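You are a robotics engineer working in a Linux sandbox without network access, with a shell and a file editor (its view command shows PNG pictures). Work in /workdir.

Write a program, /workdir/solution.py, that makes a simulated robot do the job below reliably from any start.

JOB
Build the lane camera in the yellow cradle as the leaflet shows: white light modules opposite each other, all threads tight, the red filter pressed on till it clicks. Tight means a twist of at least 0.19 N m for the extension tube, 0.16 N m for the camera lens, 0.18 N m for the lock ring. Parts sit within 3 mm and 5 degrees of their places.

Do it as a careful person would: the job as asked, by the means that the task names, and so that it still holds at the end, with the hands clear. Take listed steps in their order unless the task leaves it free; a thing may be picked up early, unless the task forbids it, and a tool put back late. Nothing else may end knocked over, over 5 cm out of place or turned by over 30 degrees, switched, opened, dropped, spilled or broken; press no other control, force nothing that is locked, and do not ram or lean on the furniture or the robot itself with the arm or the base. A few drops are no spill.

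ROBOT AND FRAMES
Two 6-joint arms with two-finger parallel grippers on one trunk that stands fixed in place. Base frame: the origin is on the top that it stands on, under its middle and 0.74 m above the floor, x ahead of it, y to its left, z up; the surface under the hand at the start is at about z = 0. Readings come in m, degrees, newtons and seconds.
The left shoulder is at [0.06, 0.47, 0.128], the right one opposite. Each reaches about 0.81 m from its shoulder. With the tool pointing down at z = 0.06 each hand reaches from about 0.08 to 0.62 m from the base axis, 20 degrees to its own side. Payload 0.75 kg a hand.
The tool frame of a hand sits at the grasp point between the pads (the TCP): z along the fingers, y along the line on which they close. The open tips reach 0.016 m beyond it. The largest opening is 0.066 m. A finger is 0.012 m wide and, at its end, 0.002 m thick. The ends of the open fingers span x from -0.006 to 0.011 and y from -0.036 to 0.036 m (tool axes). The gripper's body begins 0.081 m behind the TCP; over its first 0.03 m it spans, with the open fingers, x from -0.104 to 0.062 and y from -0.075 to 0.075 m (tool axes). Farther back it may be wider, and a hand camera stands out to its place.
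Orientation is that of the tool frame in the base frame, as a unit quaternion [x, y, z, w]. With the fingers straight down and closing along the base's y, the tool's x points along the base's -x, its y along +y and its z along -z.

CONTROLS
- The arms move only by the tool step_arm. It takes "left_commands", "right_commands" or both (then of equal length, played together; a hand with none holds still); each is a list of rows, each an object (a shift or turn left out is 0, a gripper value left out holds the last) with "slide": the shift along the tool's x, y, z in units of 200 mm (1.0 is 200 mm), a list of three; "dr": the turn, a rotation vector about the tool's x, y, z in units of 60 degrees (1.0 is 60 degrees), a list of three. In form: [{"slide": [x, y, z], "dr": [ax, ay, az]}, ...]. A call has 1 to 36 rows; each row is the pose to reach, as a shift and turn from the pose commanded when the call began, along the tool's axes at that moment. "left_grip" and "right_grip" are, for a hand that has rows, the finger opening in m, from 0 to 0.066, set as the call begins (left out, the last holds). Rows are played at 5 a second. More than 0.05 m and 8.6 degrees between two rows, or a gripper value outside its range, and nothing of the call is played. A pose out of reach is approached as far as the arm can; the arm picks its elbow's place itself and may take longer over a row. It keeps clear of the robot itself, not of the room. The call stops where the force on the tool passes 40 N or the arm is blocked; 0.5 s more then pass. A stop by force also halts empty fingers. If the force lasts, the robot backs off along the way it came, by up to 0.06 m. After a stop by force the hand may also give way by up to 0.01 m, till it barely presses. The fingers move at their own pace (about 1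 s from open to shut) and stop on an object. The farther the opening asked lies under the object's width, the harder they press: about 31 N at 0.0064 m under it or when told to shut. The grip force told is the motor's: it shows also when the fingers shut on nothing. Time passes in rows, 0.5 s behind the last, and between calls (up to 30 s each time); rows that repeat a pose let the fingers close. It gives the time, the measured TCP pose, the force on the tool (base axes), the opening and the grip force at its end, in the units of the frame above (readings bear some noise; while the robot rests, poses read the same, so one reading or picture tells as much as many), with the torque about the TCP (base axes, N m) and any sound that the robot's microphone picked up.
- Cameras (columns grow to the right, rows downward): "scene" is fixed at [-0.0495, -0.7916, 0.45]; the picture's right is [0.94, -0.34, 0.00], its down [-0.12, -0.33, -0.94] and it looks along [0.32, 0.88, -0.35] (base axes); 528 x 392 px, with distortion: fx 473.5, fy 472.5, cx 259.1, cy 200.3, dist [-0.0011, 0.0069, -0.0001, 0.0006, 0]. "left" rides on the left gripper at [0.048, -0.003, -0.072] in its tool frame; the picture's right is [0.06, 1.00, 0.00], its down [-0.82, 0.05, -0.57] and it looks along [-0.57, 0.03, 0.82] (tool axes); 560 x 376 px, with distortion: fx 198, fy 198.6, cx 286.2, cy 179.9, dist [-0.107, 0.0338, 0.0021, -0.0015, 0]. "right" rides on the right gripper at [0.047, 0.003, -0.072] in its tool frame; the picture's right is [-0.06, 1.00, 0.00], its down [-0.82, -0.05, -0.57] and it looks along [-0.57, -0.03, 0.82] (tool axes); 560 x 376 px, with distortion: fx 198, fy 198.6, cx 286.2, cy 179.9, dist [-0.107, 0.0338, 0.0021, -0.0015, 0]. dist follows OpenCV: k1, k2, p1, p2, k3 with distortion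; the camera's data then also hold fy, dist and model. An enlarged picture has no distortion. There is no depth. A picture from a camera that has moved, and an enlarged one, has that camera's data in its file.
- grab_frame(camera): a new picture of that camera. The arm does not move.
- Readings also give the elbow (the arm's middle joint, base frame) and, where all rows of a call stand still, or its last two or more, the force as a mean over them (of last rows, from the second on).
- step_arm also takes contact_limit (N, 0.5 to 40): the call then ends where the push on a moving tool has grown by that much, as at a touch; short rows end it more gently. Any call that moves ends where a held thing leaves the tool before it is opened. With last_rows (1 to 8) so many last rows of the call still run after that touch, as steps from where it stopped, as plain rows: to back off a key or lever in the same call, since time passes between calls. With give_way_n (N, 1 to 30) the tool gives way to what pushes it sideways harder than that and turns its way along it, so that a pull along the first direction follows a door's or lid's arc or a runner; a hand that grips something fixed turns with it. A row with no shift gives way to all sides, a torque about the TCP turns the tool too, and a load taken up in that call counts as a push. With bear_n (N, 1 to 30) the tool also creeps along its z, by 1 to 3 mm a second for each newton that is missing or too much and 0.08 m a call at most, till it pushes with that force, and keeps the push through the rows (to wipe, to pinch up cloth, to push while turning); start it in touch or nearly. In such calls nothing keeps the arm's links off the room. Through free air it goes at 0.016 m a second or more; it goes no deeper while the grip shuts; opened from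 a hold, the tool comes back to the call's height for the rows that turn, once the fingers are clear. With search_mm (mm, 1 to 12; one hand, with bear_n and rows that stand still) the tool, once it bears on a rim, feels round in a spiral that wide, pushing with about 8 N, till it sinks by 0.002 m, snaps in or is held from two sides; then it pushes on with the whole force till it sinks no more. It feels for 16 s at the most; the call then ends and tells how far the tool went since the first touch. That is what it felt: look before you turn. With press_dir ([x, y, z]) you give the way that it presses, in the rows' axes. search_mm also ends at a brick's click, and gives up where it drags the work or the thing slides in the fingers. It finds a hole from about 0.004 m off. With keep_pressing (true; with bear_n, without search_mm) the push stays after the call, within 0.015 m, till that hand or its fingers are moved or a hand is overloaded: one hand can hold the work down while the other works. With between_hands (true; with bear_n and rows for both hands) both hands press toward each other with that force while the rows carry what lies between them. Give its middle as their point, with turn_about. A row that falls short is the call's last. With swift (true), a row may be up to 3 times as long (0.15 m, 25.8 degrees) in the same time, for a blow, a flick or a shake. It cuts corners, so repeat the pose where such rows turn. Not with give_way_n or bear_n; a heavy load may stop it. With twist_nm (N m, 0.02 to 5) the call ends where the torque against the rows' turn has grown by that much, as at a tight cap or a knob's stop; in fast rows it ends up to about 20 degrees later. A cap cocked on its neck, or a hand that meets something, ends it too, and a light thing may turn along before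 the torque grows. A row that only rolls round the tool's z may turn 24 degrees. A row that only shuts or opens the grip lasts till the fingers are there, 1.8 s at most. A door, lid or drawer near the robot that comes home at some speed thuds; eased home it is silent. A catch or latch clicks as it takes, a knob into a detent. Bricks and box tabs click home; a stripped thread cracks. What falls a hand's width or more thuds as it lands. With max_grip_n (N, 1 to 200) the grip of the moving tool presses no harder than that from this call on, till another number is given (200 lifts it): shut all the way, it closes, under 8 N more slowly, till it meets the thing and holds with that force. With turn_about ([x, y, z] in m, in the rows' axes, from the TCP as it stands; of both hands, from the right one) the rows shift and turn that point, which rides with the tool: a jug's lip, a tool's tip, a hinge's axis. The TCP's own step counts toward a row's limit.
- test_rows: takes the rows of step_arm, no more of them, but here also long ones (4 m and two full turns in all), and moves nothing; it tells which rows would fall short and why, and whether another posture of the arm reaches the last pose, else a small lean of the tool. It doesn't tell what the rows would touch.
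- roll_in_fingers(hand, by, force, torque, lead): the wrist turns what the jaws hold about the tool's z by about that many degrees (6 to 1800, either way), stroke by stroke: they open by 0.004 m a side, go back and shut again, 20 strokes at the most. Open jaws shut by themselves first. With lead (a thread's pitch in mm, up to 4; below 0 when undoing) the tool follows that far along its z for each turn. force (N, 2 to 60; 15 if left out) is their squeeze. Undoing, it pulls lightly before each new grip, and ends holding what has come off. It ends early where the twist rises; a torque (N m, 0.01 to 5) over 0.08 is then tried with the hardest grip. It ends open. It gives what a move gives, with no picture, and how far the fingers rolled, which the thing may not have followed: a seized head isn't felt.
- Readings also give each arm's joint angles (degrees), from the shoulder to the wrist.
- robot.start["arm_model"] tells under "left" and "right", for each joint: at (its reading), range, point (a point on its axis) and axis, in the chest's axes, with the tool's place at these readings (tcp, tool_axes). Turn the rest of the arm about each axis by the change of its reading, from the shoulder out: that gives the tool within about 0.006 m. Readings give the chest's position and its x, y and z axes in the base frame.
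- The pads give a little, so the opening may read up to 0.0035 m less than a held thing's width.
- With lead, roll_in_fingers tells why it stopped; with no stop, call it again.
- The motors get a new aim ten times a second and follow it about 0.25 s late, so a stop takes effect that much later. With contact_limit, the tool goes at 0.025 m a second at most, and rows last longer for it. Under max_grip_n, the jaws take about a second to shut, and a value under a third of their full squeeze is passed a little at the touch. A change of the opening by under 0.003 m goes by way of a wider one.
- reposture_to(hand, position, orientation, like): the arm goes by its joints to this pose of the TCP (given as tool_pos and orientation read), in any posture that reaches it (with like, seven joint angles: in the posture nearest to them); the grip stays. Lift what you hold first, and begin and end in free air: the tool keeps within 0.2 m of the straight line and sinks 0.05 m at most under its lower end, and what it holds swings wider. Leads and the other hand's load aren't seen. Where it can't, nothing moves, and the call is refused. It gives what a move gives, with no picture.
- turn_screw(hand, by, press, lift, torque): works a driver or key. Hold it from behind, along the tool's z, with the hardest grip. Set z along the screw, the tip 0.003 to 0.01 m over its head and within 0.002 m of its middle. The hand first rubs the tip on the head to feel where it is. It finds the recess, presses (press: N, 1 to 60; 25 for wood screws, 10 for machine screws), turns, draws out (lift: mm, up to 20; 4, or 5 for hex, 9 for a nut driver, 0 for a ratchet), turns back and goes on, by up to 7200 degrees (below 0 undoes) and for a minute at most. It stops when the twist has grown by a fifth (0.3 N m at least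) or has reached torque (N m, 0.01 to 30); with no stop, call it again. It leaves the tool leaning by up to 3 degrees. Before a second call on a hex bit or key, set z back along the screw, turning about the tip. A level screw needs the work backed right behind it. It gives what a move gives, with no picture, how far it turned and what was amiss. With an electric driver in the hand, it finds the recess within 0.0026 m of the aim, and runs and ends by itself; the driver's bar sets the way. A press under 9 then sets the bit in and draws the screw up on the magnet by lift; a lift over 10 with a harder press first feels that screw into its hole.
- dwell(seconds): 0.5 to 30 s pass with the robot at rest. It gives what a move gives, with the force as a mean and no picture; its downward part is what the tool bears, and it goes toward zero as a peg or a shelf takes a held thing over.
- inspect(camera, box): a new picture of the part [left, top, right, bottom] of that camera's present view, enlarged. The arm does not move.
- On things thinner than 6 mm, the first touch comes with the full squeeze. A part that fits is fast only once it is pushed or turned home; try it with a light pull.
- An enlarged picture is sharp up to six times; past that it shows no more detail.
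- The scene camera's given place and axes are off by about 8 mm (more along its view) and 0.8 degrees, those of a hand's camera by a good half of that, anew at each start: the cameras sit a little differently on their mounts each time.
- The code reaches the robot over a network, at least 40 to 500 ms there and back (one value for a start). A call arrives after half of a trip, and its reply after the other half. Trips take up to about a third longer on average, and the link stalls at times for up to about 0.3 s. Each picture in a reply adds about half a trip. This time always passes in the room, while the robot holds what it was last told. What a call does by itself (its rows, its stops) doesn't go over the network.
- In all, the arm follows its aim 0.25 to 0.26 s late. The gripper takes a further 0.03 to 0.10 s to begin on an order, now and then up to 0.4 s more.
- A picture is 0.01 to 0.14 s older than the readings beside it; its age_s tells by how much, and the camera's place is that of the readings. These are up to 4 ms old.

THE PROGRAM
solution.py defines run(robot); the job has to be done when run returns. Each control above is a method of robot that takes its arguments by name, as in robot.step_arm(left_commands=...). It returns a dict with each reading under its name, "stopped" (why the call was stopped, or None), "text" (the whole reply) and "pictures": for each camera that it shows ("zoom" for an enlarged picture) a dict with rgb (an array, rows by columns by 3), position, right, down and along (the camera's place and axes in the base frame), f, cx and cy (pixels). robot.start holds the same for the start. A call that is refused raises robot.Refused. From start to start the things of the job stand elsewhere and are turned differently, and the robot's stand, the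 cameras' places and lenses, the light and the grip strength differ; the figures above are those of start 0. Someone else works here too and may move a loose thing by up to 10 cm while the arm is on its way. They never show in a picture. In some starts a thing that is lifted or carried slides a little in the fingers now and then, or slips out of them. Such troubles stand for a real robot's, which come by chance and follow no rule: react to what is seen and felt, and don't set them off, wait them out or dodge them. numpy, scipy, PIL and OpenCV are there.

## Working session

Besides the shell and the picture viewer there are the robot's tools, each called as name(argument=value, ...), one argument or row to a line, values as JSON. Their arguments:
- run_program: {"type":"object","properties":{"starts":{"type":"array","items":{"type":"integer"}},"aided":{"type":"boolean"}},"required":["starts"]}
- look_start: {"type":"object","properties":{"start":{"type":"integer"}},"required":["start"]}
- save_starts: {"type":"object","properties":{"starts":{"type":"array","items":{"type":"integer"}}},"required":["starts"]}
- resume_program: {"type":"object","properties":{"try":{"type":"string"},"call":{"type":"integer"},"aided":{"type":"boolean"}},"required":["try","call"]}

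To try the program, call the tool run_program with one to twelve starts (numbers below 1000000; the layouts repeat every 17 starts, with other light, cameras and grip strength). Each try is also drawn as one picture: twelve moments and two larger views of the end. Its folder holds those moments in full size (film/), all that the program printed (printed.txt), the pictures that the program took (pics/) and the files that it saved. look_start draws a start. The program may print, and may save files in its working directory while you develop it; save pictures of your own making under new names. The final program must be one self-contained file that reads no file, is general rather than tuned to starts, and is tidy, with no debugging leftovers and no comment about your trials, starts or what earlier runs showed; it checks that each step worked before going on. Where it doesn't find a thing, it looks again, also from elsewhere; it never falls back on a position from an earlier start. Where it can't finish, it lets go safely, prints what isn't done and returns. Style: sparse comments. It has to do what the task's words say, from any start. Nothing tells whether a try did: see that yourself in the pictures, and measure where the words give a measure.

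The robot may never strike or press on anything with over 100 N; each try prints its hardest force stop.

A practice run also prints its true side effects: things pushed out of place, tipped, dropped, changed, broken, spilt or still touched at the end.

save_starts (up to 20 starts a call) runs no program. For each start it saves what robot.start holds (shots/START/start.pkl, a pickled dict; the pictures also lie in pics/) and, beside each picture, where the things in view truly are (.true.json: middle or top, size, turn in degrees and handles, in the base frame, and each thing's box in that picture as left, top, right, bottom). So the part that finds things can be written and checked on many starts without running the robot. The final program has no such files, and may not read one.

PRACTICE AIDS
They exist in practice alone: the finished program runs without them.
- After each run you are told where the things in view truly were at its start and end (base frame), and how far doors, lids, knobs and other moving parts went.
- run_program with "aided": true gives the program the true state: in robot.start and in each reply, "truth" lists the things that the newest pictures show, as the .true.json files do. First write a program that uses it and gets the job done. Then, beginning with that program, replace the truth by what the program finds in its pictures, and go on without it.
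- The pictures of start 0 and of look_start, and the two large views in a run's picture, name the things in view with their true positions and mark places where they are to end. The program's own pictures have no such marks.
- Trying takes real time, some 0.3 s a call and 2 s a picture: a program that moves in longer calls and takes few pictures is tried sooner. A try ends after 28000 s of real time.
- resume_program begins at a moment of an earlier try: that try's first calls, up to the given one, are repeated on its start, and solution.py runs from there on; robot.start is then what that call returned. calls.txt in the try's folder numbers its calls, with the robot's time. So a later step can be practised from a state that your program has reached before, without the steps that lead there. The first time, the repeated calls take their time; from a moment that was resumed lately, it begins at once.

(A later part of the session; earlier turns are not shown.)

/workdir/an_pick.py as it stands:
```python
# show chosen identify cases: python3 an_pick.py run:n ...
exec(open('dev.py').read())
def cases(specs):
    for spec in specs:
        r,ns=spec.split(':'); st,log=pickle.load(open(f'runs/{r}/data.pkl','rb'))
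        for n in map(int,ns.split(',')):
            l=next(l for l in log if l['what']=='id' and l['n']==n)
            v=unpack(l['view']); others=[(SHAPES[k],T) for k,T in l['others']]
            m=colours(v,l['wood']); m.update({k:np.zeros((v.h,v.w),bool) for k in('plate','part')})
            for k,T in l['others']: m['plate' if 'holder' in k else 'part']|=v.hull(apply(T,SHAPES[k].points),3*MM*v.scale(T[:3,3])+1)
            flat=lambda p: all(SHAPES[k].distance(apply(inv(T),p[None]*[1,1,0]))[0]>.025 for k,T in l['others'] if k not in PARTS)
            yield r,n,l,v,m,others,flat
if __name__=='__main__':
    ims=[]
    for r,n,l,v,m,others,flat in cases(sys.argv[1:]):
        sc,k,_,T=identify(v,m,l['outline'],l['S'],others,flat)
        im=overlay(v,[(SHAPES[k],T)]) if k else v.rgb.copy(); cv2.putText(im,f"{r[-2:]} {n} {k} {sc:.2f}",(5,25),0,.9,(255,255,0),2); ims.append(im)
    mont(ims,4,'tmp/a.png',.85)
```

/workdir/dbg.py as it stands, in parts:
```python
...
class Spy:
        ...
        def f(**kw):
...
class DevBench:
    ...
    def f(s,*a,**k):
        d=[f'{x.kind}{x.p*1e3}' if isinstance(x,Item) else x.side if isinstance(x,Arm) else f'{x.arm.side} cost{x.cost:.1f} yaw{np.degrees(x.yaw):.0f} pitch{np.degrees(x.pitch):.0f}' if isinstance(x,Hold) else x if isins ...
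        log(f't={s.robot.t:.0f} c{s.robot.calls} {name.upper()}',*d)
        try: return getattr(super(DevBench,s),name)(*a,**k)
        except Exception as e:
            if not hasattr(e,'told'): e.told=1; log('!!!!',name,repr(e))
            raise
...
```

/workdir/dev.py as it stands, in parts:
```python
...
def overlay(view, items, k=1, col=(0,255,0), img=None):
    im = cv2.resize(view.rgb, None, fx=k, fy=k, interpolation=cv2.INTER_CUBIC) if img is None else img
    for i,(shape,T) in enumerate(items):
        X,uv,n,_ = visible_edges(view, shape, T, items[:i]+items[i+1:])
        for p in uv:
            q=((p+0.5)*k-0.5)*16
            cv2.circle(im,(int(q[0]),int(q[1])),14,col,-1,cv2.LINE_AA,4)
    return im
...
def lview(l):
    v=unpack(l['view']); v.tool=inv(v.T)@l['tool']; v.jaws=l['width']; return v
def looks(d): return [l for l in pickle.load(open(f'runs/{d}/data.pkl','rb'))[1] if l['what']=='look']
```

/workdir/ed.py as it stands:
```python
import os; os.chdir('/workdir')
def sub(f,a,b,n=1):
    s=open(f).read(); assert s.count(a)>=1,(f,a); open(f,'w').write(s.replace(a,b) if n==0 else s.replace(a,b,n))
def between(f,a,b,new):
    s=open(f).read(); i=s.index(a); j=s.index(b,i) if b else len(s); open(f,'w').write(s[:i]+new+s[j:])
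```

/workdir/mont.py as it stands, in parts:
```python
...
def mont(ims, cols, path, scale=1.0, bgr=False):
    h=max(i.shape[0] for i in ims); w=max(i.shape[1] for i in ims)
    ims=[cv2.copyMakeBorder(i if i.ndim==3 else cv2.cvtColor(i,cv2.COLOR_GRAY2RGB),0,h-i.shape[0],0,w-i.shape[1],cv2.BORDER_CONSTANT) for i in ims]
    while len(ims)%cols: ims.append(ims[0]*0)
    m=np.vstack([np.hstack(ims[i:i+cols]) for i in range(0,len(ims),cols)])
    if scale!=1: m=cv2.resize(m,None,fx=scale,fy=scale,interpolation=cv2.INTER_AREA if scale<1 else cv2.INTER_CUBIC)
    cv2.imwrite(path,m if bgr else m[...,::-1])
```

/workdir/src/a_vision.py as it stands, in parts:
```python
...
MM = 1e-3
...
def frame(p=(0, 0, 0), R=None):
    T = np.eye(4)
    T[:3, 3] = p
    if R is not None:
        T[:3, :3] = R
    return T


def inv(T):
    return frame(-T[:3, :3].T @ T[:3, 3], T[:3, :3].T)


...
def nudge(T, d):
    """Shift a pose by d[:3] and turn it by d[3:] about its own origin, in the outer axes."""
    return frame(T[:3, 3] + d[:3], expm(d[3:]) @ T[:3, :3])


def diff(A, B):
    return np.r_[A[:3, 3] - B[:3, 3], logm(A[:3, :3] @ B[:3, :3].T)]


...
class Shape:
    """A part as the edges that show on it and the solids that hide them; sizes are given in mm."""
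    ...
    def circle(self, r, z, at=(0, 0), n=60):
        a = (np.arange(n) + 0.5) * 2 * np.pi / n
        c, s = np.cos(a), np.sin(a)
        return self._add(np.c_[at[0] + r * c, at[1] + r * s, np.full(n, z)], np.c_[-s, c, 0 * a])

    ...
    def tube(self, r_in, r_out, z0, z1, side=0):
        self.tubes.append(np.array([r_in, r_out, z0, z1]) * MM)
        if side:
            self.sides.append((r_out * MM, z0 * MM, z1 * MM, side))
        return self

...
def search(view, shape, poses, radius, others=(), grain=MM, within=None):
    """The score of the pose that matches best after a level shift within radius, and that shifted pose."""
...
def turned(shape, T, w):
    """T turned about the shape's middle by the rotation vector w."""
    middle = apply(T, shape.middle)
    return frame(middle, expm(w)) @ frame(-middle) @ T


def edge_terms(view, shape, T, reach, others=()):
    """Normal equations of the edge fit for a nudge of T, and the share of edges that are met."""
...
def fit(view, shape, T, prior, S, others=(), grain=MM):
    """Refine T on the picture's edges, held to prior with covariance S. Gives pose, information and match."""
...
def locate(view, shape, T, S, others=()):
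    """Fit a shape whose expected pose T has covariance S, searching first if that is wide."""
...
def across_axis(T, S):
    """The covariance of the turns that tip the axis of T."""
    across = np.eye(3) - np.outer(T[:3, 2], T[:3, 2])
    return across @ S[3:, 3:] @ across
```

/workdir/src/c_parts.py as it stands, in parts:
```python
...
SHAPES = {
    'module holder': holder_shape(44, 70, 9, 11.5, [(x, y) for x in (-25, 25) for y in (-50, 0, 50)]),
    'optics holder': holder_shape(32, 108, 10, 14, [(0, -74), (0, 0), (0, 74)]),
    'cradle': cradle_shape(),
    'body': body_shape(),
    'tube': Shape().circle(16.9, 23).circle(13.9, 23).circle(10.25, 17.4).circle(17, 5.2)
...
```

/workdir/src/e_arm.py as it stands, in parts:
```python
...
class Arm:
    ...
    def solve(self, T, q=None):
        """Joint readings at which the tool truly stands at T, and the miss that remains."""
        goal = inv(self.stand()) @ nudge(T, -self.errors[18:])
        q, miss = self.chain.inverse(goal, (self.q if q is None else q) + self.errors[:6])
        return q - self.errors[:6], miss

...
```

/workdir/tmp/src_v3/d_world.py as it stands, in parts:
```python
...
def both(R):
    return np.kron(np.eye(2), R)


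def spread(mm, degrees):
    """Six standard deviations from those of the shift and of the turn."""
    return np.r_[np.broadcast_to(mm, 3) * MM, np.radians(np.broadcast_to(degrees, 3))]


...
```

```bash
cd /workdir; cat tmp/al.py; echo ----; cat an11.py; echo ---; cat mont.py; ls runs | tail -20; sed -n 1,400p runs/018_start8/log.txt | grep -v "^   id" | sed -n 20,140p | cut -c1-220
```

```text
exec(open('dev.py').read())
ims=[]
for d,n in (('018_start16',86),('018_start8',None),('018_start5',None),('018_start9',None)):
    l=[l for l in looks(d) if any(k=='lens' and h for _,k,T,h,m in l['items']) and (n is None or l['n']==n)][0]
    T=[T for _,k,T,h,m in l['items'] if k=='lens'][0]; v=lview(l)
    R=l['tool'][:3,:3]; S=both(R)@np.diag(spread((1.5,.3,1.5),(.5,3,.7))**2)@both(R).T
    T2,H,met=fit(v,SHAPES['lens'],T,T,S); print(d,l['n'],met,diff(inv(l['tool'])@T2,inv(l['tool'])@T)*SC,(inv(l['tool'])@T2)[:3,2:].T*[[57.3],[1e3]])
    v.rgb=(255*(v.rgb/255.)**.55).astype('uint8')
    ims.append(overlay(v,[(SHAPES['lens'],T2)],2)[180:,300:820])
mont(ims,2,'tmp/a.png')
----
exec(open('an_pick.py').read().split("if __name__")[0])
P0=dict(a0=7.,a1=17.,b0=21.,b1=30.,w0=18.5,w1=20.5,rw=20.,R=21.,nose=82.5,rin=11.1,rp=12.5,rt=15.,top=31.,rc=19.8)
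def lens(p):
    g=type('g',(),p)
    return Shape().circle(g.rt, 88).circle(g.rin, 88).circle(15, g.nose).circle(g.R, g.b1).circle(g.R, g.a0).circle(g.rw, g.w0).circle(g.rw, g.w1).circle(g.rp, 0) \
      .tube(0, 15, 31, 88, 24).tube(0, g.R, g.a0, g.a1, 6).tube(0, g.R, g.b0, g.b1, 6).tube(0, 12.5, 0, 5.5).tube(0,g.rw,5.5,31)
D=[]
for r,n,l,v,m,others,flat in cases(['016_start16:16,59,53','016_start3:62,74,59','016_start14:13','016_start4:20,29','016_start6:18']):
    sc,k,rough,T=identify(v,m,l['outline'],l['S'],others,flat)
    if k=='lens': D.append([v,T])
S=np.diag(spread(10,8)**2)
def score(p,keep=False):
    sh=lens(p); out=[]
    for d in D:
        T=d[1]
        for reach in ([1.5,1,1,.7,.7,.5] if keep else [.6,.5,.5]):
            H,g,met=edge_terms(d[0],sh,T,reach*MM); T=nudge(T,np.linalg.solve(H+np.linalg.inv(S),g))
        out.append(met)
        if keep: d[1]=T
    return np.array(out)
p=dict(P0); print(score(p,True))
for it in range(3):
    for k in p:
        if k in('top','rc'): continue
        vals=p[k]+np.array([-1,-.5,0,.5,1])*(1,.6,.3)[it]; s=[score({**p,k:x}).mean() for x in vals]; p[k]=vals[np.argmax(s)]
    print({k:round(float(x),1) for k,x in p.items()},score(p,True))
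sh=lens(p); mont([overlay(v,[(sh,T)]) for v,T in D],4,'tmp/a.png',.85)
for v,T in D: print(T[:3,2],apply(T,44*MM*UP)*1e3)
---
import numpy as np, cv2
def mont(ims, cols, path, scale=1.0, bgr=False):
    h=max(i.shape[0] for i in ims); w=max(i.shape[1] for i in ims)
    ims=[cv2.copyMakeBorder(i if i.ndim==3 else cv2.cvtColor(i,cv2.COLOR_GRAY2RGB),0,h-i.shape[0],0,w-i.shape[1],cv2.BORDER_CONSTANT) for i in ims]
    while len(ims)%cols: ims.append(ims[0]*0)
    m=np.vstack([np.hstack(ims[i:i+cols]) for i in range(0,len(ims),cols)])
    if scale!=1: m=cv2.resize(m,None,fx=scale,fy=scale,interpolation=cv2.INTER_AREA if scale<1 else cv2.INTER_CUBIC)
    cv2.imwrite(path,m if bgr else m[...,::-1])
013_start5
013_start7
013_start8
014_start8
015_start0
015_start6
016_start14
016_start16
016_start2
016_start3
016_start4
016_start6
017_start8
017_start9
018_start1
018_start10
018_start16
018_start5
018_start8
018_start9
  look 31 l body 0.76 [ 0.2  0.3  0.  -0.   0. ]  TRUE [0.437, 0.057] z0.0 yaw21 tilt0
    settle x1 [ 0.   0.1 -1.5  0.3 -0.1 -0.2]
    c66 t=136 {'max_grip_n': 200, 'left_grip': 0.0} F=[1.9, -2.5, 9.0] Tz=-0.02 w=0.0435 g=21.0 j6=-113.0  
  look 32 l body 0.73 [ 0.1  0.  -0.1 -0.1 -0. ]  TRUE [0.436, 0.059] z0.012 yaw21 tilt1
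t=137 c68 INSERT left  
  look 33 l cradle 0.87; body 0.65 
  look 34 l body 0.69 [ 0.2 -0.  -0.   0.1  0.2]; cradle 0.83 [ 0.1 -0.   0.   0.  -0.1]  TRUE [0.312, 0.081] z0.057 yaw90 tilt1
    settle x1 [ 0.7  1.2 -3.9  0.8  0.3  0.1]
  look 35 l body 0.72 [ 0.1  0.  -0.1 -0.   0. ]; cradle 0.83 [-0.  -0.1  0.  -0.  -0. ]  TRUE [0.309, 0.079] z0.038 yaw90 tilt2
    settle x1 [-0.2  0.2 -0.3  0.2 -0.   0.3]
  look 36 l body 0.71 [-0.1  0.   0.  -0.  -0. ]; cradle 0.84 [-0. -0.  0. -0. -0.]  TRUE [0.31, 0.08] z0.03 yaw90 tilt1
    settle x1 [-0.3  0.3 -0.4  0.2 -0.2 -0.2]
    misfit [ 0.5 23.6  0.3]
    c77 t=151 {'contact_limit': 5} F=[0.6, -1.6, 0.3] Tz=0.0 w=0.0435 g=20.9 j6=-34.1  
    misfit [0.1 9.  0.2]
    c78 t=153 {'contact_limit': 7} F=[0.1, -0.7, -1.7] Tz=-0.02 w=0.0435 g=21.2 j6=-33.9 stopped in row 5 (left hand): the force on the tool changed by as much 
    misfit [0.4 0.5 0.1]
  look 37 l body 0.71 [-0.4  0.  -0.4  0.1 -0.8]; cradle 0.85 [ 0. -0. -0. -0. -0.]  TRUE [0.31, 0.08] z0.008 yaw90 tilt0
    misfit [0.2 0.7 0.7]
t=155 c80 CONFIRM left body[311.1  74.9   8.3] 
    misfit [0.2 0.7 0.7]
  look 38 l body 0.76 [-0.1  0.3  0.3  0.1  0. ]; cradle 0.85 [-0.  0. -0.  0. -0.]  TRUE [0.31, 0.08] z0.008 yaw90 tilt0
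    misfit [0.1 1.  0.7]
t=157 c82 FIT_PART tube
t=157 c82 PICK tube[443.7 232.8   0. ] left cost1.0 yaw210 pitch0
  look 39 l tube 0.90 [-1.9 -1.5 -0.   0.1 -0.1]  TRUE [0.439, 0.239] z0.0 yaw130 tilt0
    settle x1 [0.2 2.3 1.3 0.1 0.2 0.2]
  look 40 l tube 0.89 [ 0.2 -0.7  0.1  0.  -0. ]  TRUE [0.439, 0.239] z0.0 yaw130 tilt0
    settle x1 [-0.4 -0.1 -0.7  0.5  0.2  0. ]
  look 41 l tube 0.90 [-0.1  0.4  0.   0.  -0.1]  TRUE [0.439, 0.239] z0.0 yaw130 tilt0
    settle x1 [ 0.2  0.5  0.6 -0.1 -0.1 -0.1]
    c91 t=171 {'max_grip_n': 200, 'left_grip': 0.0} F=[1.2, -0.9, 5.2] Tz=0.0 w=0.0324 g=21.3 j6=-119.1  
  look 42 l tube 0.87 [ 0.6  0.1  0.1 -0.1  0.6]  TRUE [0.438, 0.24] z0.014 yaw130 tilt1
t=172 c93 INSERT left  
  look 43 l cradle 0.85; body 0.79; tube 0.76 
  look 44 l tube 0.87 [-0.2 -0.  -0.1  0.3 -0.5]; body 0.70 [ 0.  -0.1  0.   0.   0. ]; cradle 0.87  TRUE [0.309, 0.082] z0.088 yaw-140 tilt2
    settle x1 [-0.7  1.1 -2.6  0.5  0.2  0.2]
  look 45 l tube 0.86 [ 0.   0.  -0.   0.1  0. ]; body 0.65 [ 0.  -0.1  0.  -0.   0. ]; cradle 0.89  TRUE [0.311, 0.079] z0.069 yaw-140 tilt2
    settle x2 [ 0.5  0.6 -0.7  0.5  0.1 -0. ]
  look 46 l tube 0.86 [-0. -0.  0.  0. -0.]; body 0.68 [ 0. -0.  0. -0.  0.]; cradle 0.88  TRUE [0.309, 0.08] z0.063 yaw-140 tilt2
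    settle x5 [ 0.1 -0.2  0.2  0.1  0.1 -0.1]
    misfit [0.2 7.7 0.1]
    c107 t=194 {'contact_limit': 5} F=[0.2, -0.6, -0.5] Tz=0.01 w=0.0327 g=21.1 j6=-3.4 stopped in row 7 (left hand): the force on the tool changed by as much 
    misfit [0.6 2.6 0.3]
  look 47 l tube 0.63 [ 1.  -0.2  1.4 -0.6  4.3]; body 0.52 [-0. -0.  0. -0. -0.]; cradle 0.89  TRUE [0.31, 0.08] z0.058 yaw-140 tilt0
    misfit [0.4 1.2 4.2]
t=194 c108 SCREW left tube[310.7  75.4  56.1] 
  look 48 l tube 0.65 [ 0.4  0.6  0.1 -0.1  0.5]; body 0.57 [-0.  0.  0. -0.  0.]; cradle 0.89  TRUE [0.31, 0.08] z0.058 yaw-140 tilt0
    misfit [0.9 1.3 4.4]
    settle x2 [-1.2 -0.6 -0.4  0.1 -0.  -0.2]
    c113 t=202 {'max_grip_n': 15, 'left_grip': 0.0} F=[-0.9, 0.9, 4.9] Tz=-0.07 w=0.0328 g=13.2 j6=-3.7  
    c114 t=207 {'twist_nm': 0.08} F=[-1.3, -0.1, 2.9] Tz=0.04 w=0.0328 g=13.6 j6=-149.3  
    settle x2 [-0.1 -0.   0.5 -0.1  0.2  0. ]
    c119 t=217 {'max_grip_n': 15, 'left_grip': 0.0} F=[-0.7, 1.4, 4.8] Tz=0.04 w=0.0331 g=12.2 j6=150.4  
    c120 t=226 {'twist_nm': 0.08} F=[-1.5, 0.3, 4.0] Tz=0.02 w=0.0331 g=12.3 j6=-149.2  
    settle x2 [-0.7  0.7 -0.4 -0.1  0.  -0.4]
    c125 t=236 {'max_grip_n': 15, 'left_grip': 0.0} F=[-1.4, 2.0, 4.4] Tz=0.07 w=0.0329 g=13.1 j6=151.0  
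    c126 t=242 {'twist_nm': 0.08} F=[0.1, -0.5, 2.4] Tz=0.05 w=0.0328 g=13.0 j6=-149.4  
    settle x0 [ 0.1 -1.1  1.8 -0.5 -0.2 -0. ]
    c129 t=248 {'max_grip_n': 15, 'left_grip': 0.0} F=[-0.6, 0.1, 4.7] Tz=0.01 w=0.0326 g=13.5 j6=150.9  
    c130 t=257 {'twist_nm': 0.08} F=[-0.1, -1.6, 1.3] Tz=0.06 w=0.0326 g=13.1 j6=-149.4  
    settle x2 [ 0.4  0.1 -0.1 -0.  -0.  -0. ]
    c135 t=267 {'max_grip_n': 15, 'left_grip': 0.0} F=[-1.2, 2.6, 4.4] Tz=0.06 w=0.0328 g=12.3 j6=150.3  
    c136 t=269 {'twist_nm': 0.08} F=[0.7, -0.1, 2.3] Tz=-0.11 w=0.0327 g=12.0 j6=132.5 stopped in row 3 (left hand): the torque grew by the amount asked; the 
    settle x0 [ 0.1 -0.6  1.6 -0.3  0.  -0. ]
    c138 t=272 {'max_grip_n': 200, 'left_grip': 0.0} F=[0.3, -0.8, 5.6] Tz=-0.02 w=0.0323 g=20.7 j6=132.9  
    c139 t=277 {'twist_nm': 0.2565} F=[-1.0, 0.7, -0.5] Tz=-0.03 w=0.0323 g=20.7 j6=116.2 stopped in row 11 (left hand): the torque grew by the amount asked; th 
    settle x2 [-0.5  1.   0.6 -0.1 -0.3  0. ]
    c143 t=283 {'max_grip_n': 200, 'left_grip': 0.0} F=[-1.5, 0.8, 1.1] Tz=-0.01 w=0.0322 g=21.5 j6=116.5  
    c144 t=284 {'twist_nm': 0.2565} F=[-0.5, 2.1, -0.4] Tz=-0.03 w=0.0322 g=21.0 j6=114.9 stopped in row 4 (left hand): the torque grew by the amount asked; the 
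TURNED 1082.7708513028738
t=286 c145 CONFIRM left tube[311.1  76.   56.2] 
    misfit [0. 0. 0.]
  look 49 l tube 0.85 [ 0.1 -0.2 -0.3 -0.7  0.4]; body 0.78 [-0.1 -0.   0.  -0.   0. ]; cradle 0.92  TRUE [0.31, 0.08] z0.055 yaw-130 tilt0
    misfit [ 0.2 -0.3  0.8]
t=287 c147 FIT_PART lens
t=287 c147 PICK lens[234.  406.6   0. ] left cost0.1 yaw315 pitch0
  look 50 l lens 0.86 [ 0.3 -0.7  0.1 -0.2  0.1]  TRUE [0.229, 0.409] z0.0 yaw-148 tilt0
    settle x1 [-0.7  0.3  1.3 -0.1 -0.4  0.2]
  look 51 l lens 0.85 [ 0.1 -0.1  0.1 -0.1 -0. ]  TRUE [0.229, 0.409] z0.0 yaw-148 tilt0
    settle x1 [-0.5  0.3 -0.9  0.2  0.3  0.1]
  look 52 l lens 0.70 [ 0.7 -0.2  0.1 -0.  -0.1]  TRUE [0.229, 0.409] z0.0 yaw-148 tilt0
    settle x1 [-0.2  0.6 -0.7  0.3  0.3 -0.2]
    c156 t=302 {'max_grip_n': 200, 'left_grip': 0.0} F=[-2.0, 0.2, 7.0] Tz=0.01 w=0.0408 g=20.7 j6=-25.1  
  look 53 l lens 0.74 [ 1.3  0.  -0.  -0.2  0.9]  TRUE [0.229, 0.409] z0.02 yaw-147 tilt0
t=303 c158 INSERT left  
  look 54 l cradle 0.89; lens 0.80; body 0.76; tube 0.97 
  look 55 l lens 0.79 [ 0. -0. -0. -0.  0.]; tube 0.00 [-0.1  0.   0.   0.   0. ]; cradle 0.89; body 0.66  TRUE [0.309, 0.081] z0.099 yaw-163 tilt1
    settle x1 [-0.4  0.1  0.1  0.5  0.1 -0.1]
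  look 56 l lens 0.79 [-0.1  0.  -0.  -0.  -0.1]; tube 0.00 [ 0.  0. -0. -0.  0.]; cradle 0.87; body 0.66  TRUE [0.311, 0.08] z0.083 yaw-163 tilt1
    settle x2 [ 0.4  0.6 -0.1  0.  -0.  -0.2]
  look 57 l lens 0.78 [-0.  0.  0. -0. -0.]; tube 0.00 [-0.   0.1  0.  -0.   0. ]; cradle 0.89; body 0.70  TRUE [0.31, 0.079] z0.08 yaw-163 tilt1
    settle x2 [ 0.2 -0.2  0.2 -0.1  0.  -0. ]
    misfit [0.3 8.1 0.2]
    c169 t=323 {'contact_limit': 5} F=[-0.2, 0.8, -0.2] Tz=-0.02 w=0.0408 g=20.6 j6=-4.0 stopped in row 6 (left hand): the force on the tool changed by as much 
    misfit [0.8 3.7 0.2]
  look 58 l lens 0.74 [0.1 0.  0.  0.  0.5]; tube 0.00 [-0.  0.  0.  0.  0.]; cradle 0.86; body 0.65  TRUE [0.31, 0.08] z0.076 yaw-163 tilt0
    misfit [1.  3.7 0.8]
t=323 c170 SCREW left lens[310.1  75.3  76.4] 
  look 59 l lens 0.75 [-0.   0.2  0.  -0.1 -0.1]; tube 0.00 [ 0.   0.2  0.   0.  -0. ]; cradle 0.87; body 0.66  TRUE [0.31, 0.08] z0.076 yaw-163 tilt0
    misfit [1.  3.7 0.7]
    settle x0 [ 0.1 -0.3 -1.5  0.7  0.2  0. ]
    c173 t=329 {'max_grip_n': 15, 'left_grip': 0.0} F=[-1.1, 0.3, -0.5] Tz=0.01 w=0.041 g=13.3 j6=-4.3  
    c174 t=332 {'twist_nm': 0.08} F=[-1.7, 2.1, 0.5] Tz=0.05 w=0.041 g=13.2 j6=-149.7  
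    settle x2 [ 0.3 -0.1  1.   0.   0.  -0.2]
    c179 t=342 {'max_grip_n': 15, 'left_grip': 0.0} F=[-1.4, 2.0, 1.5] Tz=-0.01 w=0.0417 g=13.3 j6=150.4  
    c180 t=351 {'twist_nm': 0.08} F=[1.0, -2.0, 3.4] Tz=0.04 w=0.0417 g=13.5 j6=-149.4  
    settle x2 [-0.1 -0.5 -0.5  0.2  0.  -0.1]
    c185 t=361 {'max_grip_n': 15, 'left_grip': 0.0} F=[0.8, -0.5, 5.6] Tz=0.01 w=0.0413 g=13.9 j6=150.8  
    c186 t=370 {'twist_nm': 0.08} F=[-1.6, 2.4, 1.2] Tz=0.07 w=0.0413 g=14.1 j6=-149.4  
    settle x2 [-0.5 -0.2  0.  -0.1 -0.1 -0.1]
    c191 t=380 {'max_grip_n': 15, 'left_grip': 0.0} F=[-0.3, -0.1, 5.5] Tz=0.03 w=0.0409 g=13.0 j6=150.5  
    c192 t=388 {'twist_nm': 0.08} F=[-0.5, -0.9, 4.1] Tz=0.02 w=0.0409 g=12.3 j6=-149.6  
    settle x2 [ 0.3  0.2  0.4  0.3  0.1 -0.2]
    c197 t=398 {'max_grip_n': 15, 'left_grip': 0.0} F=[-0.7, 1.6, 0.4] Tz=0.06 w=0.0417 g=13.2 j6=150.7  
    c198 t=399 {'twist_nm': 0.08} F=[-2.0, 1.8, 0.5] Tz=-0.13 w=0.0412 g=11.7 j6=129.7 stopped in row 4 (left hand): the torque grew by the amount asked; the 
    settle x2 [ 0.1 -1.1  1.7  0.  -0.1  0.1]
    c202 t=406 {'max_grip_n': 200, 'left_grip': 0.0} F=[-1.9, 0.8, 0.7] Tz=-0.02 w=0.0407 g=21.3 j6=130.6  
    c203 t=409 {'twist_nm': 0.21600000000000003} F=[-1.0, 1.5, -1.5] Tz=-0.01 w=0.0407 g=21.1 j6=118.3 stopped in row 8 (left hand): the torque grew by the amount asked; the 
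    settle x2 [-0.2 -0.4 -0.3  0.3 -0.  -0.1]
    c207 t=415 {'max_grip_n': 200, 'left_grip': 0.0} F=[-2.2, 2.4, 4.9] Tz=0.02 w=0.0412 g=20.8 j6=118.8  
```

```bash
cd /workdir; cat > tmp/al2.py <<'E'
exec(open('dev.py').read())
ims=[]
for d,n in (('018_start16',86),('018_start8',53),('018_start5',79),('018_start9',64),('018_start8',52),('018_start8',58)):
    l=[l for l in looks(d) if l['n']==n][0]
    T=[T for _,k,T,h,m in l['items'] if k=='lens'][0]; v=lview(l)
    v.rgb=(255*(v.rgb/255.)**.55).astype('uint8')
    ims.append(overlay(v,[(SHAPES['lens'],T)],1))
mont(ims,3,'tmp/a.png')
E
python3 tmp/al2.py
```

```text
(no output)
```

View /workdir/tmp/a.png

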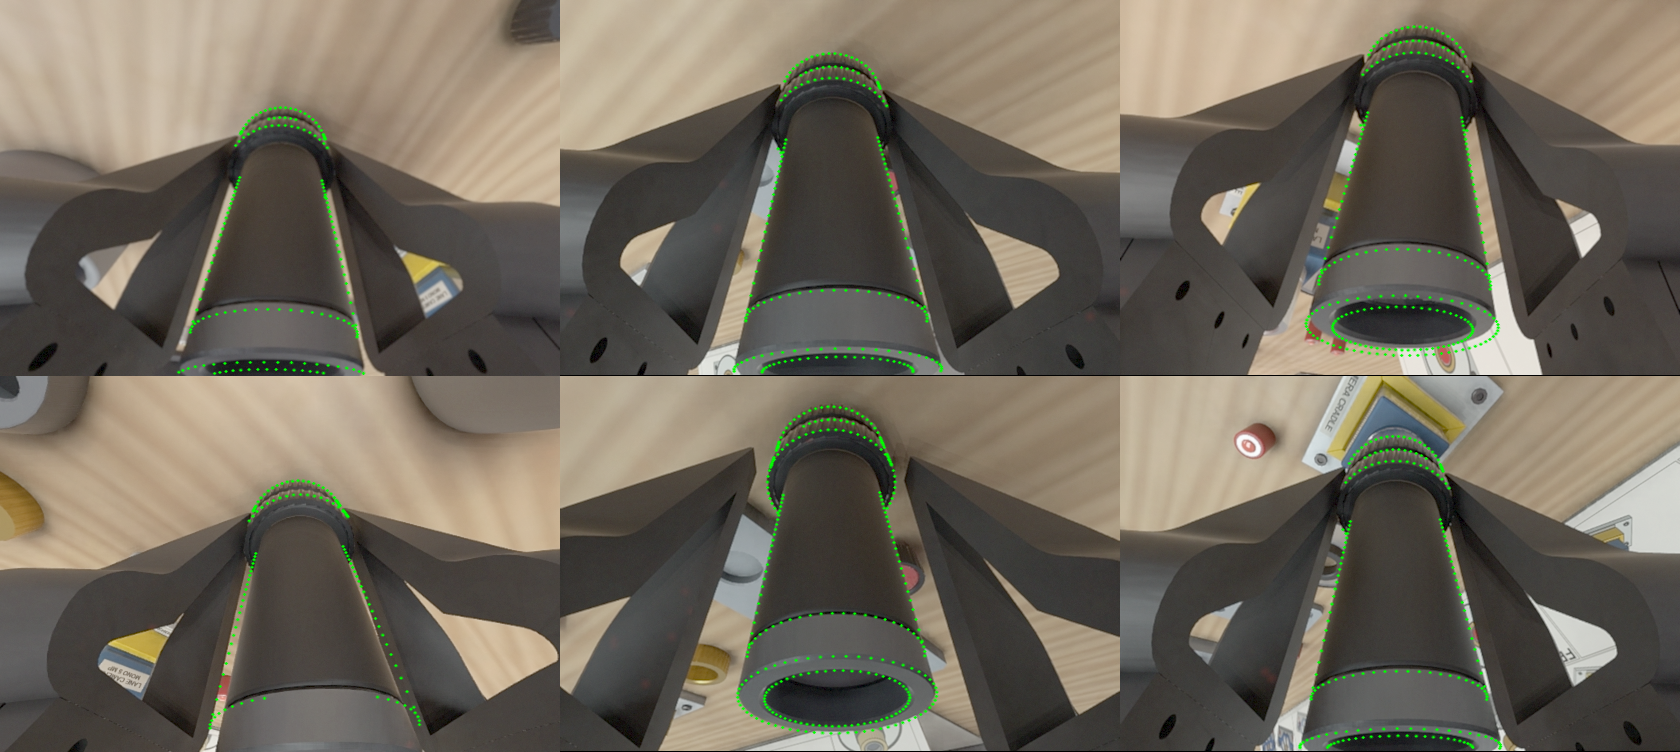

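```bash
cd /workdir; cat > tmp/al3.py <<'E'
exec(open('dev.py').read())
P0=dict(rt=14.4,rin=10.8,nose=82.3,nose2=81.3,rn=15.,zc=87.4,a0=7.8,b1=29.4,w0=18.2,w1=20.5,R=21.,rb=15.)
def lens(p,var=0):
    g=type('g',(),p)
    s=Shape(dark=True).circle(g.rt, 88).circle(g.rin, 88).circle(g.rn, g.nose).circle(g.R, g.b1).circle(g.R, g.a0).circle(20, g.w0).circle(20, g.w1).circle(12.5, 0)
    if var&1: s.circle(15,g.nose2)
    if var&2: s.circle(15,g.zc)
    return s.tube(0, g.rb, 31, g.zc, 24).tube(0,g.rt,31,88).tube(0, g.R, g.a0, 17.4, 6).tube(0, g.R, 20.5, g.b1, 6).tube(0, 12.5, 0, 5.5).tube(0,20,5.5,31)
D=[]
for d,ns in (('018_start16',(83,84,85,86)),('018_start8',(50,51,52,53,55,58,59)),('018_start5',(76,77,78,79,81,84)),('018_start9',(61,62,63,64,66))):
    for l in looks(d):
        if l['n'] in ns and l['items'][0][1]=='lens': D.append([lview(l),l['items'][0][2],d,l['n'],l['tool']])
S=np.diag(spread(3,3)**2)
def score(p,var,keep=False):
    sh=lens(p,var); out=[]
    for d in D:
        T=d[1]
        for reach in ([1.5,1,1,.7,.7,.5] if keep else [.6,.5,.5]):
            H,g,met=edge_terms(d[0],sh,T,reach*MM); T=nudge(T,np.linalg.solve(H+np.linalg.inv(S),g))
        out.append(met)
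        if keep: d[1]=T
    return np.array(out)
var=int(sys.argv[1])
p=dict(P0); print(score(p,var,True))
for it in range(3):
    for k in p:
        if k in('rb',): continue
        vals=p[k]+np.array([-1,-.5,0,.5,1])*(.8,.4,.2)[it]; s=[score({**p,k:x},var).mean() for x in vals]; p[k]=vals[np.argmax(s)]
    s=score(p,var,True); print({k:round(float(x),2) for k,x in p.items()},s,s.mean())
sh=lens(p,var); ims=[]
for v,T,d,n,tool in D:
    print(d,n,(inv(tool)@T)[:3,2]*57.3,(inv(tool)@T)[:3,3]*1e3)
    v.rgb=(255*(v.rgb/255.)**.55).astype('uint8')
    if n in(86,53,79,64,52,58): ims.append(overlay(v,[(sh,T)]))
mont(ims,3,f'tmp/a{var}.png')
E
(timeout 500 python3 tmp/al3.py 0 > tmp/o0 &  timeout 500 python3 tmp/al3.py 3 > tmp/o3; wait); cat tmp/o0 tmp/o3
```

```text
[0.72 0.71 0.59 0.55 0.67 0.66 0.68 0.72 0.78 0.72 0.73 0.69 0.66 0.69 0.53 0.53 0.53 0.66 0.65 0.73 0.43 0.41]
{'rt': 14.8, 'rin': 11.6, 'nose': 81.9, 'nose2': 80.5, 'rn': 15.0, 'zc': 88.2, 'a0': 8.6, 'b1': 29.0, 'w0': 17.4, 'w1': 19.7, 'R': 21.0, 'rb': 15.0} [0.78 0.78 0.62 0.62 0.77 0.73 0.77 0.8  0.82 0.81 0.82 0.76 0.76 0.77 0.53 0.62 0.54 0.69 0.69 0.81 0.55 0.4 ] 0.7010936691668933
{'rt': 14.8, 'rin': 11.8, 'nose': 81.7, 'nose2': 80.1, 'rn': 15.0, 'zc': 88.2, 'a0': 9.0, 'b1': 29.4, 'w0': 17.2, 'w1': 19.3, 'R': 21.0, 'rb': 15.0} [0.76 0.77 0.64 0.66 0.75 0.74 0.79 0.8  0.83 0.82 0.82 0.74 0.74 0.8  0.61 0.61 0.6  0.72 0.73 0.84 0.57 0.4 ] 0.7159927229521128
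{'rt': 14.8, 'rin': 11.8, 'nose': 81.8, 'nose2': 79.9, 'rn': 15.1, 'zc': 88.3, 'a0': 9.2, 'b1': 29.6, 'w0': 17.2, 'w1': 19.1, 'R': 21.0, 'rb': 15.0} [0.76 0.76 0.68 0.73 0.75 0.71 0.73 0.78 0.82 0.8  0.81 0.74 0.73 0.75 0.73 0.74 0.72 0.71 0.72 0.79 0.59 0.46] 0.7272705043411452
018_start16 83 [ -0.76   0.59 -57.29] [ -1.04  -3.97 150.55]
018_start16 84 [ -0.29   0.14 -57.3 ] [  1.98   0.22 118.2 ]
018_start16 85 [  0.31   0.27 -57.3 ] [-0.91  1.63 33.47]
018_start16 86 [  0.04   0.09 -57.3 ] [ 1.03 -0.1  24.55]
018_start8 50 [ -1.09  -0.28 -57.29] [  0.73   3.36 146.3 ]
018_start8 51 [  0.45   0.11 -57.3 ] [ -0.82  -0.07 114.4 ]
018_start8 52 [ -0.56   0.02 -57.3 ] [ 0.79 -0.29 34.06]
018_start8 53 [ -0.14  -0.11 -57.3 ] [-0.03 -0.   25.71]
018_start8 55 [ -0.22  -0.23 -57.3 ] [ 0.02  0.1  25.72]
018_start8 58 [ -0.75  -0.22 -57.29] [ 0.29  0.23 25.78]
018_start8 59 [ -0.75  -0.4  -57.29] [ 0.34 -0.13 25.95]
018_start5 76 [ -0.04   0.28 -57.3 ] [  0.33   0.23 146.43]
018_start5 77 [ -1.11  -0.48 -57.29] [  1.37   2.24 120.08]
018_start5 78 [ -0.32   0.28 -57.3 ] [-0.34  0.03 33.6 ]
018_start5 79 [  0.02   0.34 -57.3 ] [-0.91 -0.14 25.48]
018_start5 81 [  0.2    0.32 -57.3 ] [-0.97 -0.18 25.37]
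018_start5 84 [  0.21   0.25 -57.3 ] [-0.94 -0.08 25.39]
018_start9 61 [  1.34  -1.33 -57.27] [ -5.66   2.09 131.35]
018_start9 62 [ -0.48   0.49 -57.3 ] [  2.05   0.32 123.05]
018_start9 63 [ -0.18  -0.17 -57.3 ] [ 0.52  0.43 32.56]
018_start9 64 [  1.4   -0.47 -57.28] [ 0.06 -0.11 23.52]
018_start9 66 [ 15.96   0.71 -55.03] [-7.04 -0.11 16.65]
[0.76 0.76 0.66 0.58 0.73 0.7  0.69 0.71 0.71 0.59 0.72 0.72 0.7  0.7  0.57 0.57 0.57 0.71 0.71 0.74 0.43 0.37]
{'rt': 14.8, 'rin': 11.6, 'nose': 82.3, 'nose2': 81.7, 'rn': 15.0, 'zc': 87.4, 'a0': 8.6, 'b1': 29.8, 'w0': 17.4, 'w1': 19.7, 'R': 21.0, 'rb': 15.0} [0.78 0.8  0.79 0.63 0.77 0.75 0.78 0.82 0.85 0.84 0.83 0.77 0.76 0.78 0.59 0.6  0.58 0.74 0.74 0.81 0.53 0.41] 0.725181506901243
{'rt': 14.6, 'rin': 11.8, 'nose': 81.9, 'nose2': 81.7, 'rn': 15.2, 'zc': 87.4, 'a0': 9.0, 'b1': 29.8, 'w0': 17.2, 'w1': 19.3, 'R': 21.0, 'rb': 15.0} [0.76 0.78 0.8  0.69 0.75 0.73 0.79 0.81 0.82 0.84 0.83 0.73 0.73 0.8  0.64 0.65 0.64 0.77 0.77 0.83 0.59 0.46] 0.7373154505210671
{'rt': 14.8, 'rin': 11.8, 'nose': 81.9, 'nose2': 81.8, 'rn': 15.1, 'zc': 87.4, 'a0': 9.0, 'b1': 29.8, 'w0': 17.2, 'w1': 19.1, 'R': 21.0, 'rb': 15.0} [0.78 0.8  0.79 0.67 0.77 0.75 0.8  0.83 0.84 0.85 0.85 0.76 0.75 0.79 0.64 0.64 0.63 0.77 0.77 0.84 0.59 0.46] 0.7446694181645719
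018_start16 83 [ -0.71   0.6  -57.29] [ -1.03  -3.97 150.36]
018_start16 84 [ -0.15   0.18 -57.3 ] [  1.97   0.2  117.86]
018_start16 85 [ -0.7   -0.05 -57.3 ] [ 0.4   2.06 33.88]
018_start16 86 [  0.19   0.08 -57.3 ] [ 1.   -0.1  24.47]
018_start8 50 [ -0.97  -0.26 -57.29] [  0.77   3.33 145.81]
018_start8 51 [  0.6    0.09 -57.3 ] [ -0.82  -0.07 114.04]
018_start8 52 [ -0.49  -0.01 -57.3 ] [ 0.79 -0.24 34.05]
018_start8 53 [ -0.16  -0.12 -57.3 ] [-0.    0.01 25.72]
018_start8 55 [ -0.15  -0.25 -57.3 ] [ 0.02  0.13 25.69]
018_start8 58 [ -0.59  -0.25 -57.3 ] [ 0.24  0.23 25.71]
018_start8 59 [ -0.6   -0.44 -57.3 ] [ 0.26 -0.11 25.9 ]
018_start5 76 [  0.     0.28 -57.3 ] [  0.39   0.24 146.15]
018_start5 77 [ -1.1   -0.53 -57.29] [  1.45   2.28 119.85]
018_start5 78 [ -0.25   0.3  -57.3 ] [-0.39  0.03 33.62]
018_start5 79 [  0.31   0.33 -57.3 ] [-1.01 -0.13 25.32]
018_start5 81 [  0.35   0.35 -57.3 ] [-1.   -0.23 25.31]
018_start5 84 [  0.4    0.25 -57.3 ] [-1.01 -0.08 25.31]
018_start9 61 [  1.81  -1.27 -57.26] [ -5.97   1.98 130.59]
018_start9 62 [ -0.15   0.47 -57.3 ] [  1.91   0.32 122.36]
018_start9 63 [ -0.09  -0.15 -57.3 ] [ 0.49  0.4  32.57]
018_start9 64 [  1.63  -0.26 -57.28] [ 0.   -0.33 23.14]
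018_start9 66 [ 16.08   0.79 -54.99] [-7.08 -0.13 16.68]
```

```bash
cd /workdir; cat > tmp/e1.py <<'E'
exec(open('ed.py').read())
between('src/c_parts.py',"    'lens': Shape(dark","    'housing'","""    'lens': Shape(dark=True).circle(14.7, 88).circle(11.7, 88).circle(15, 81.8).circle(21, 29.6).circle(21, 8.6)
    .circle(20, 17.5).circle(20, 19.7).circle(12.5, 0).tube(0, 15, 31, 87.4, 24).tube(0, 21, 8.6, 17.4, 6)
    .tube(0, 21, 20.5, 29.6, 6).tube(0, 20, 5.5, 31).tube(0, 12.5, 0, 5.5).tube(0, 14.7, 31, 88),
""")
between('src/a_vision.py',"    if wide < 0.8 * MM:","def across_axis","""    axis = T[:3, 2] if shape.fold else np.linalg.eigh(across_axis(T, S))[1][:, -1]
    swing = np.sqrt(axis @ S[3:, 3:] @ axis)
    near = fit(view, shape, T, T, S, others)
    if max(wide, 0.6 * swing * size) < 0.8 * MM:
        return near
    grain = max(MM, size / 40) if wide > 5 * MM else MM

    def steps(sigma, step, most):
        n = min(int(2.5 * sigma / step), most)
        return np.arange(-n, n + 1) * step
    poses = [turned(shape, frame(sight * k) @ T, axis * a)
             for k in steps(np.sqrt(ray @ C @ ray) / np.linalg.norm(sight), grain / size, 3)
             for a in steps(swing, 1.5 * grain / size, 10)]
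    far = fit(view, shape, search(view, shape, poses, 3.5 * wide + MM, others, grain)[1], T, S, others, grain)
    return max(near, far, key=lambda f: f[2] - 0.006 * diff(f[0], T) @ np.linalg.solve(S, diff(f[0], T)))


""")
E
python3 tmp/e1.py
cat > tmp/al4.py <<'E'
exec(open('dev.py').read())
import time
ims=[]
for d,kind in [(d,'lens') for d in ('018_start16','018_start8','018_start5','018_start9')]:
    L=looks(d); local=None; c=0
    for l in L:
        hs=[(k,T,h,m) for _,k,T,h,m in l['items'] if k==kind]
        if not hs: continue
        k,T,h,m=hs[0]
        if not h: 
            if c>2: break
            local=inv(l['tool'])@T; local[1,3]=0; local[2,3]-=.008; continue
        v=lview(l); R=l['tool'][:3,:3]; S=both(R)@np.diag(spread((1.5,.3,1.5),(.5,3,.7))**2)@both(R).T
        t=time.time(); T2,H,met=locate(v,SHAPES[kind],l['tool']@local,S); local=inv(l['tool'])@T2; c+=1
        print(d,l['n'],round(met,2),round(m,2),local[:3,2]*57.3,local[:3,3]*1e3,round(time.time()-t,2))
        v.rgb=(255*(v.rgb/255.)**.55).astype('uint8')
        if d=='018_start9': ims.append(overlay(v,[(SHAPES[kind],T2)]))
mont(ims[:6],3,'tmp/a.png')
E
python3 tmp/al4.py
```

```text
018_start16 71 0.41 0.81 [-52.69   0.4   22.51] [29.16 -0.06 -1.94] 0.36
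018_start16 72 0.67 0.7 [-51.29  -0.06  25.54] [24.78  0.01 -4.02] 0.33
018_start16 73 0.72 0.73 [-51.47   0.03  25.19] [24.96 -0.   -4.63] 0.32
018_start8 53 0.83 0.74 [ -0.27  -0.09 -57.3 ] [ 0.14 -0.02 25.79] 0.42
018_start8 54 0.84 0.8 [ -0.12  -0.18 -57.3 ] [-0.07  0.05 25.73] 0.37
018_start8 55 0.84 0.79 [ -0.11  -0.2  -57.3 ] [-0.1   0.07 25.72] 0.4
018_start8 56 0.83 0.79 [ -0.4   -0.18 -57.3 ] [ 0.23  0.07 25.81] 0.39
018_start8 57 0.82 0.78 [ -0.43  -0.18 -57.3 ] [ 0.3   0.06 25.81] 0.4
018_start8 58 0.84 0.74 [ -0.82  -0.17 -57.29] [ 0.38  0.16 25.84] 0.37
018_start5 79 0.86 0.73 [  0.18   0.3  -57.3 ] [-0.97 -0.11 25.86] 0.39
018_start5 80 0.77 0.72 [  0.17   0.27 -57.3 ] [-1.11 -0.15 25.9 ] 0.4
018_start5 81 0.86 0.73 [  0.22   0.29 -57.3 ] [-1.11 -0.14 25.94] 0.38
018_start5 82 0.85 0.73 [  0.23   0.28 -57.3 ] [-1.13 -0.12 25.93] 0.39
018_start5 83 0.84 0.72 [  0.13   0.28 -57.3 ] [-0.89 -0.11 25.89] 0.38
018_start5 84 0.85 0.73 [  0.24   0.25 -57.3 ] [-1.   -0.08 25.91] 0.39
018_start9 64 0.78 0.65 [ -0.41  -0.13 -57.3 ] [ 0.42  0.12 25.  ] 0.4
018_start9 65 0.79 0.64 [ -0.45  -0.06 -57.3 ] [ 0.54  0.02 25.04] 0.4
018_start9 66 0.78 0.57 [ -0.45  -0.01 -57.3 ] [ 0.54 -0.03 25.05] 0.35
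018_start9 67 0.81 0.56 [ -0.36   0.   -57.3 ] [ 0.33 -0.03 25.08] 0.37
018_start9 68 0.7 0.53 [  1.36   0.36 -57.28] [ 0.09 -0.22 25.1 ] 0.34
018_start9 69 0.53 0.8 [  8.16   0.71 -56.71] [-1.86  0.03 23.95] 0.38
018_start9 70 0.61 0.89 [  7.67   0.56 -56.78] [-1.78  0.15 24.21] 0.4
018_start9 71 0.41 0.76 [ 15.31   0.06 -55.22] [-3.51  0.11 24.27] 0.38
018_start9 72 0.61 0.82 [  9.05  -0.49 -56.58] [-1.35  0.09 22.93] 0.36
018_start9 73 0.64 0.87 [  9.33  -0.39 -56.53] [-1.28  0.12 22.35] 0.33
018_start9 74 0.42 0.79 [  8.84  -0.41 -56.61] [-0.14  0.01 22.83] 0.37
018_start9 75 0.64 0.66 [ 13.33   0.78 -55.72] [ 3.67  0.48 24.23] 0.4
018_start9 76 0.66 0.52 [ 13.42   0.85 -55.7 ] [ 3.48  0.52 24.8 ] 0.27
018_start9 77 0.52 0.53 [ 13.35   0.82 -55.72] [ 3.18  0.51 26.11] 0.35
018_start9 78 0.49 0.56 [ 13.42   0.81 -55.7 ] [ 3.2   0.56 26.06] 0.37
```

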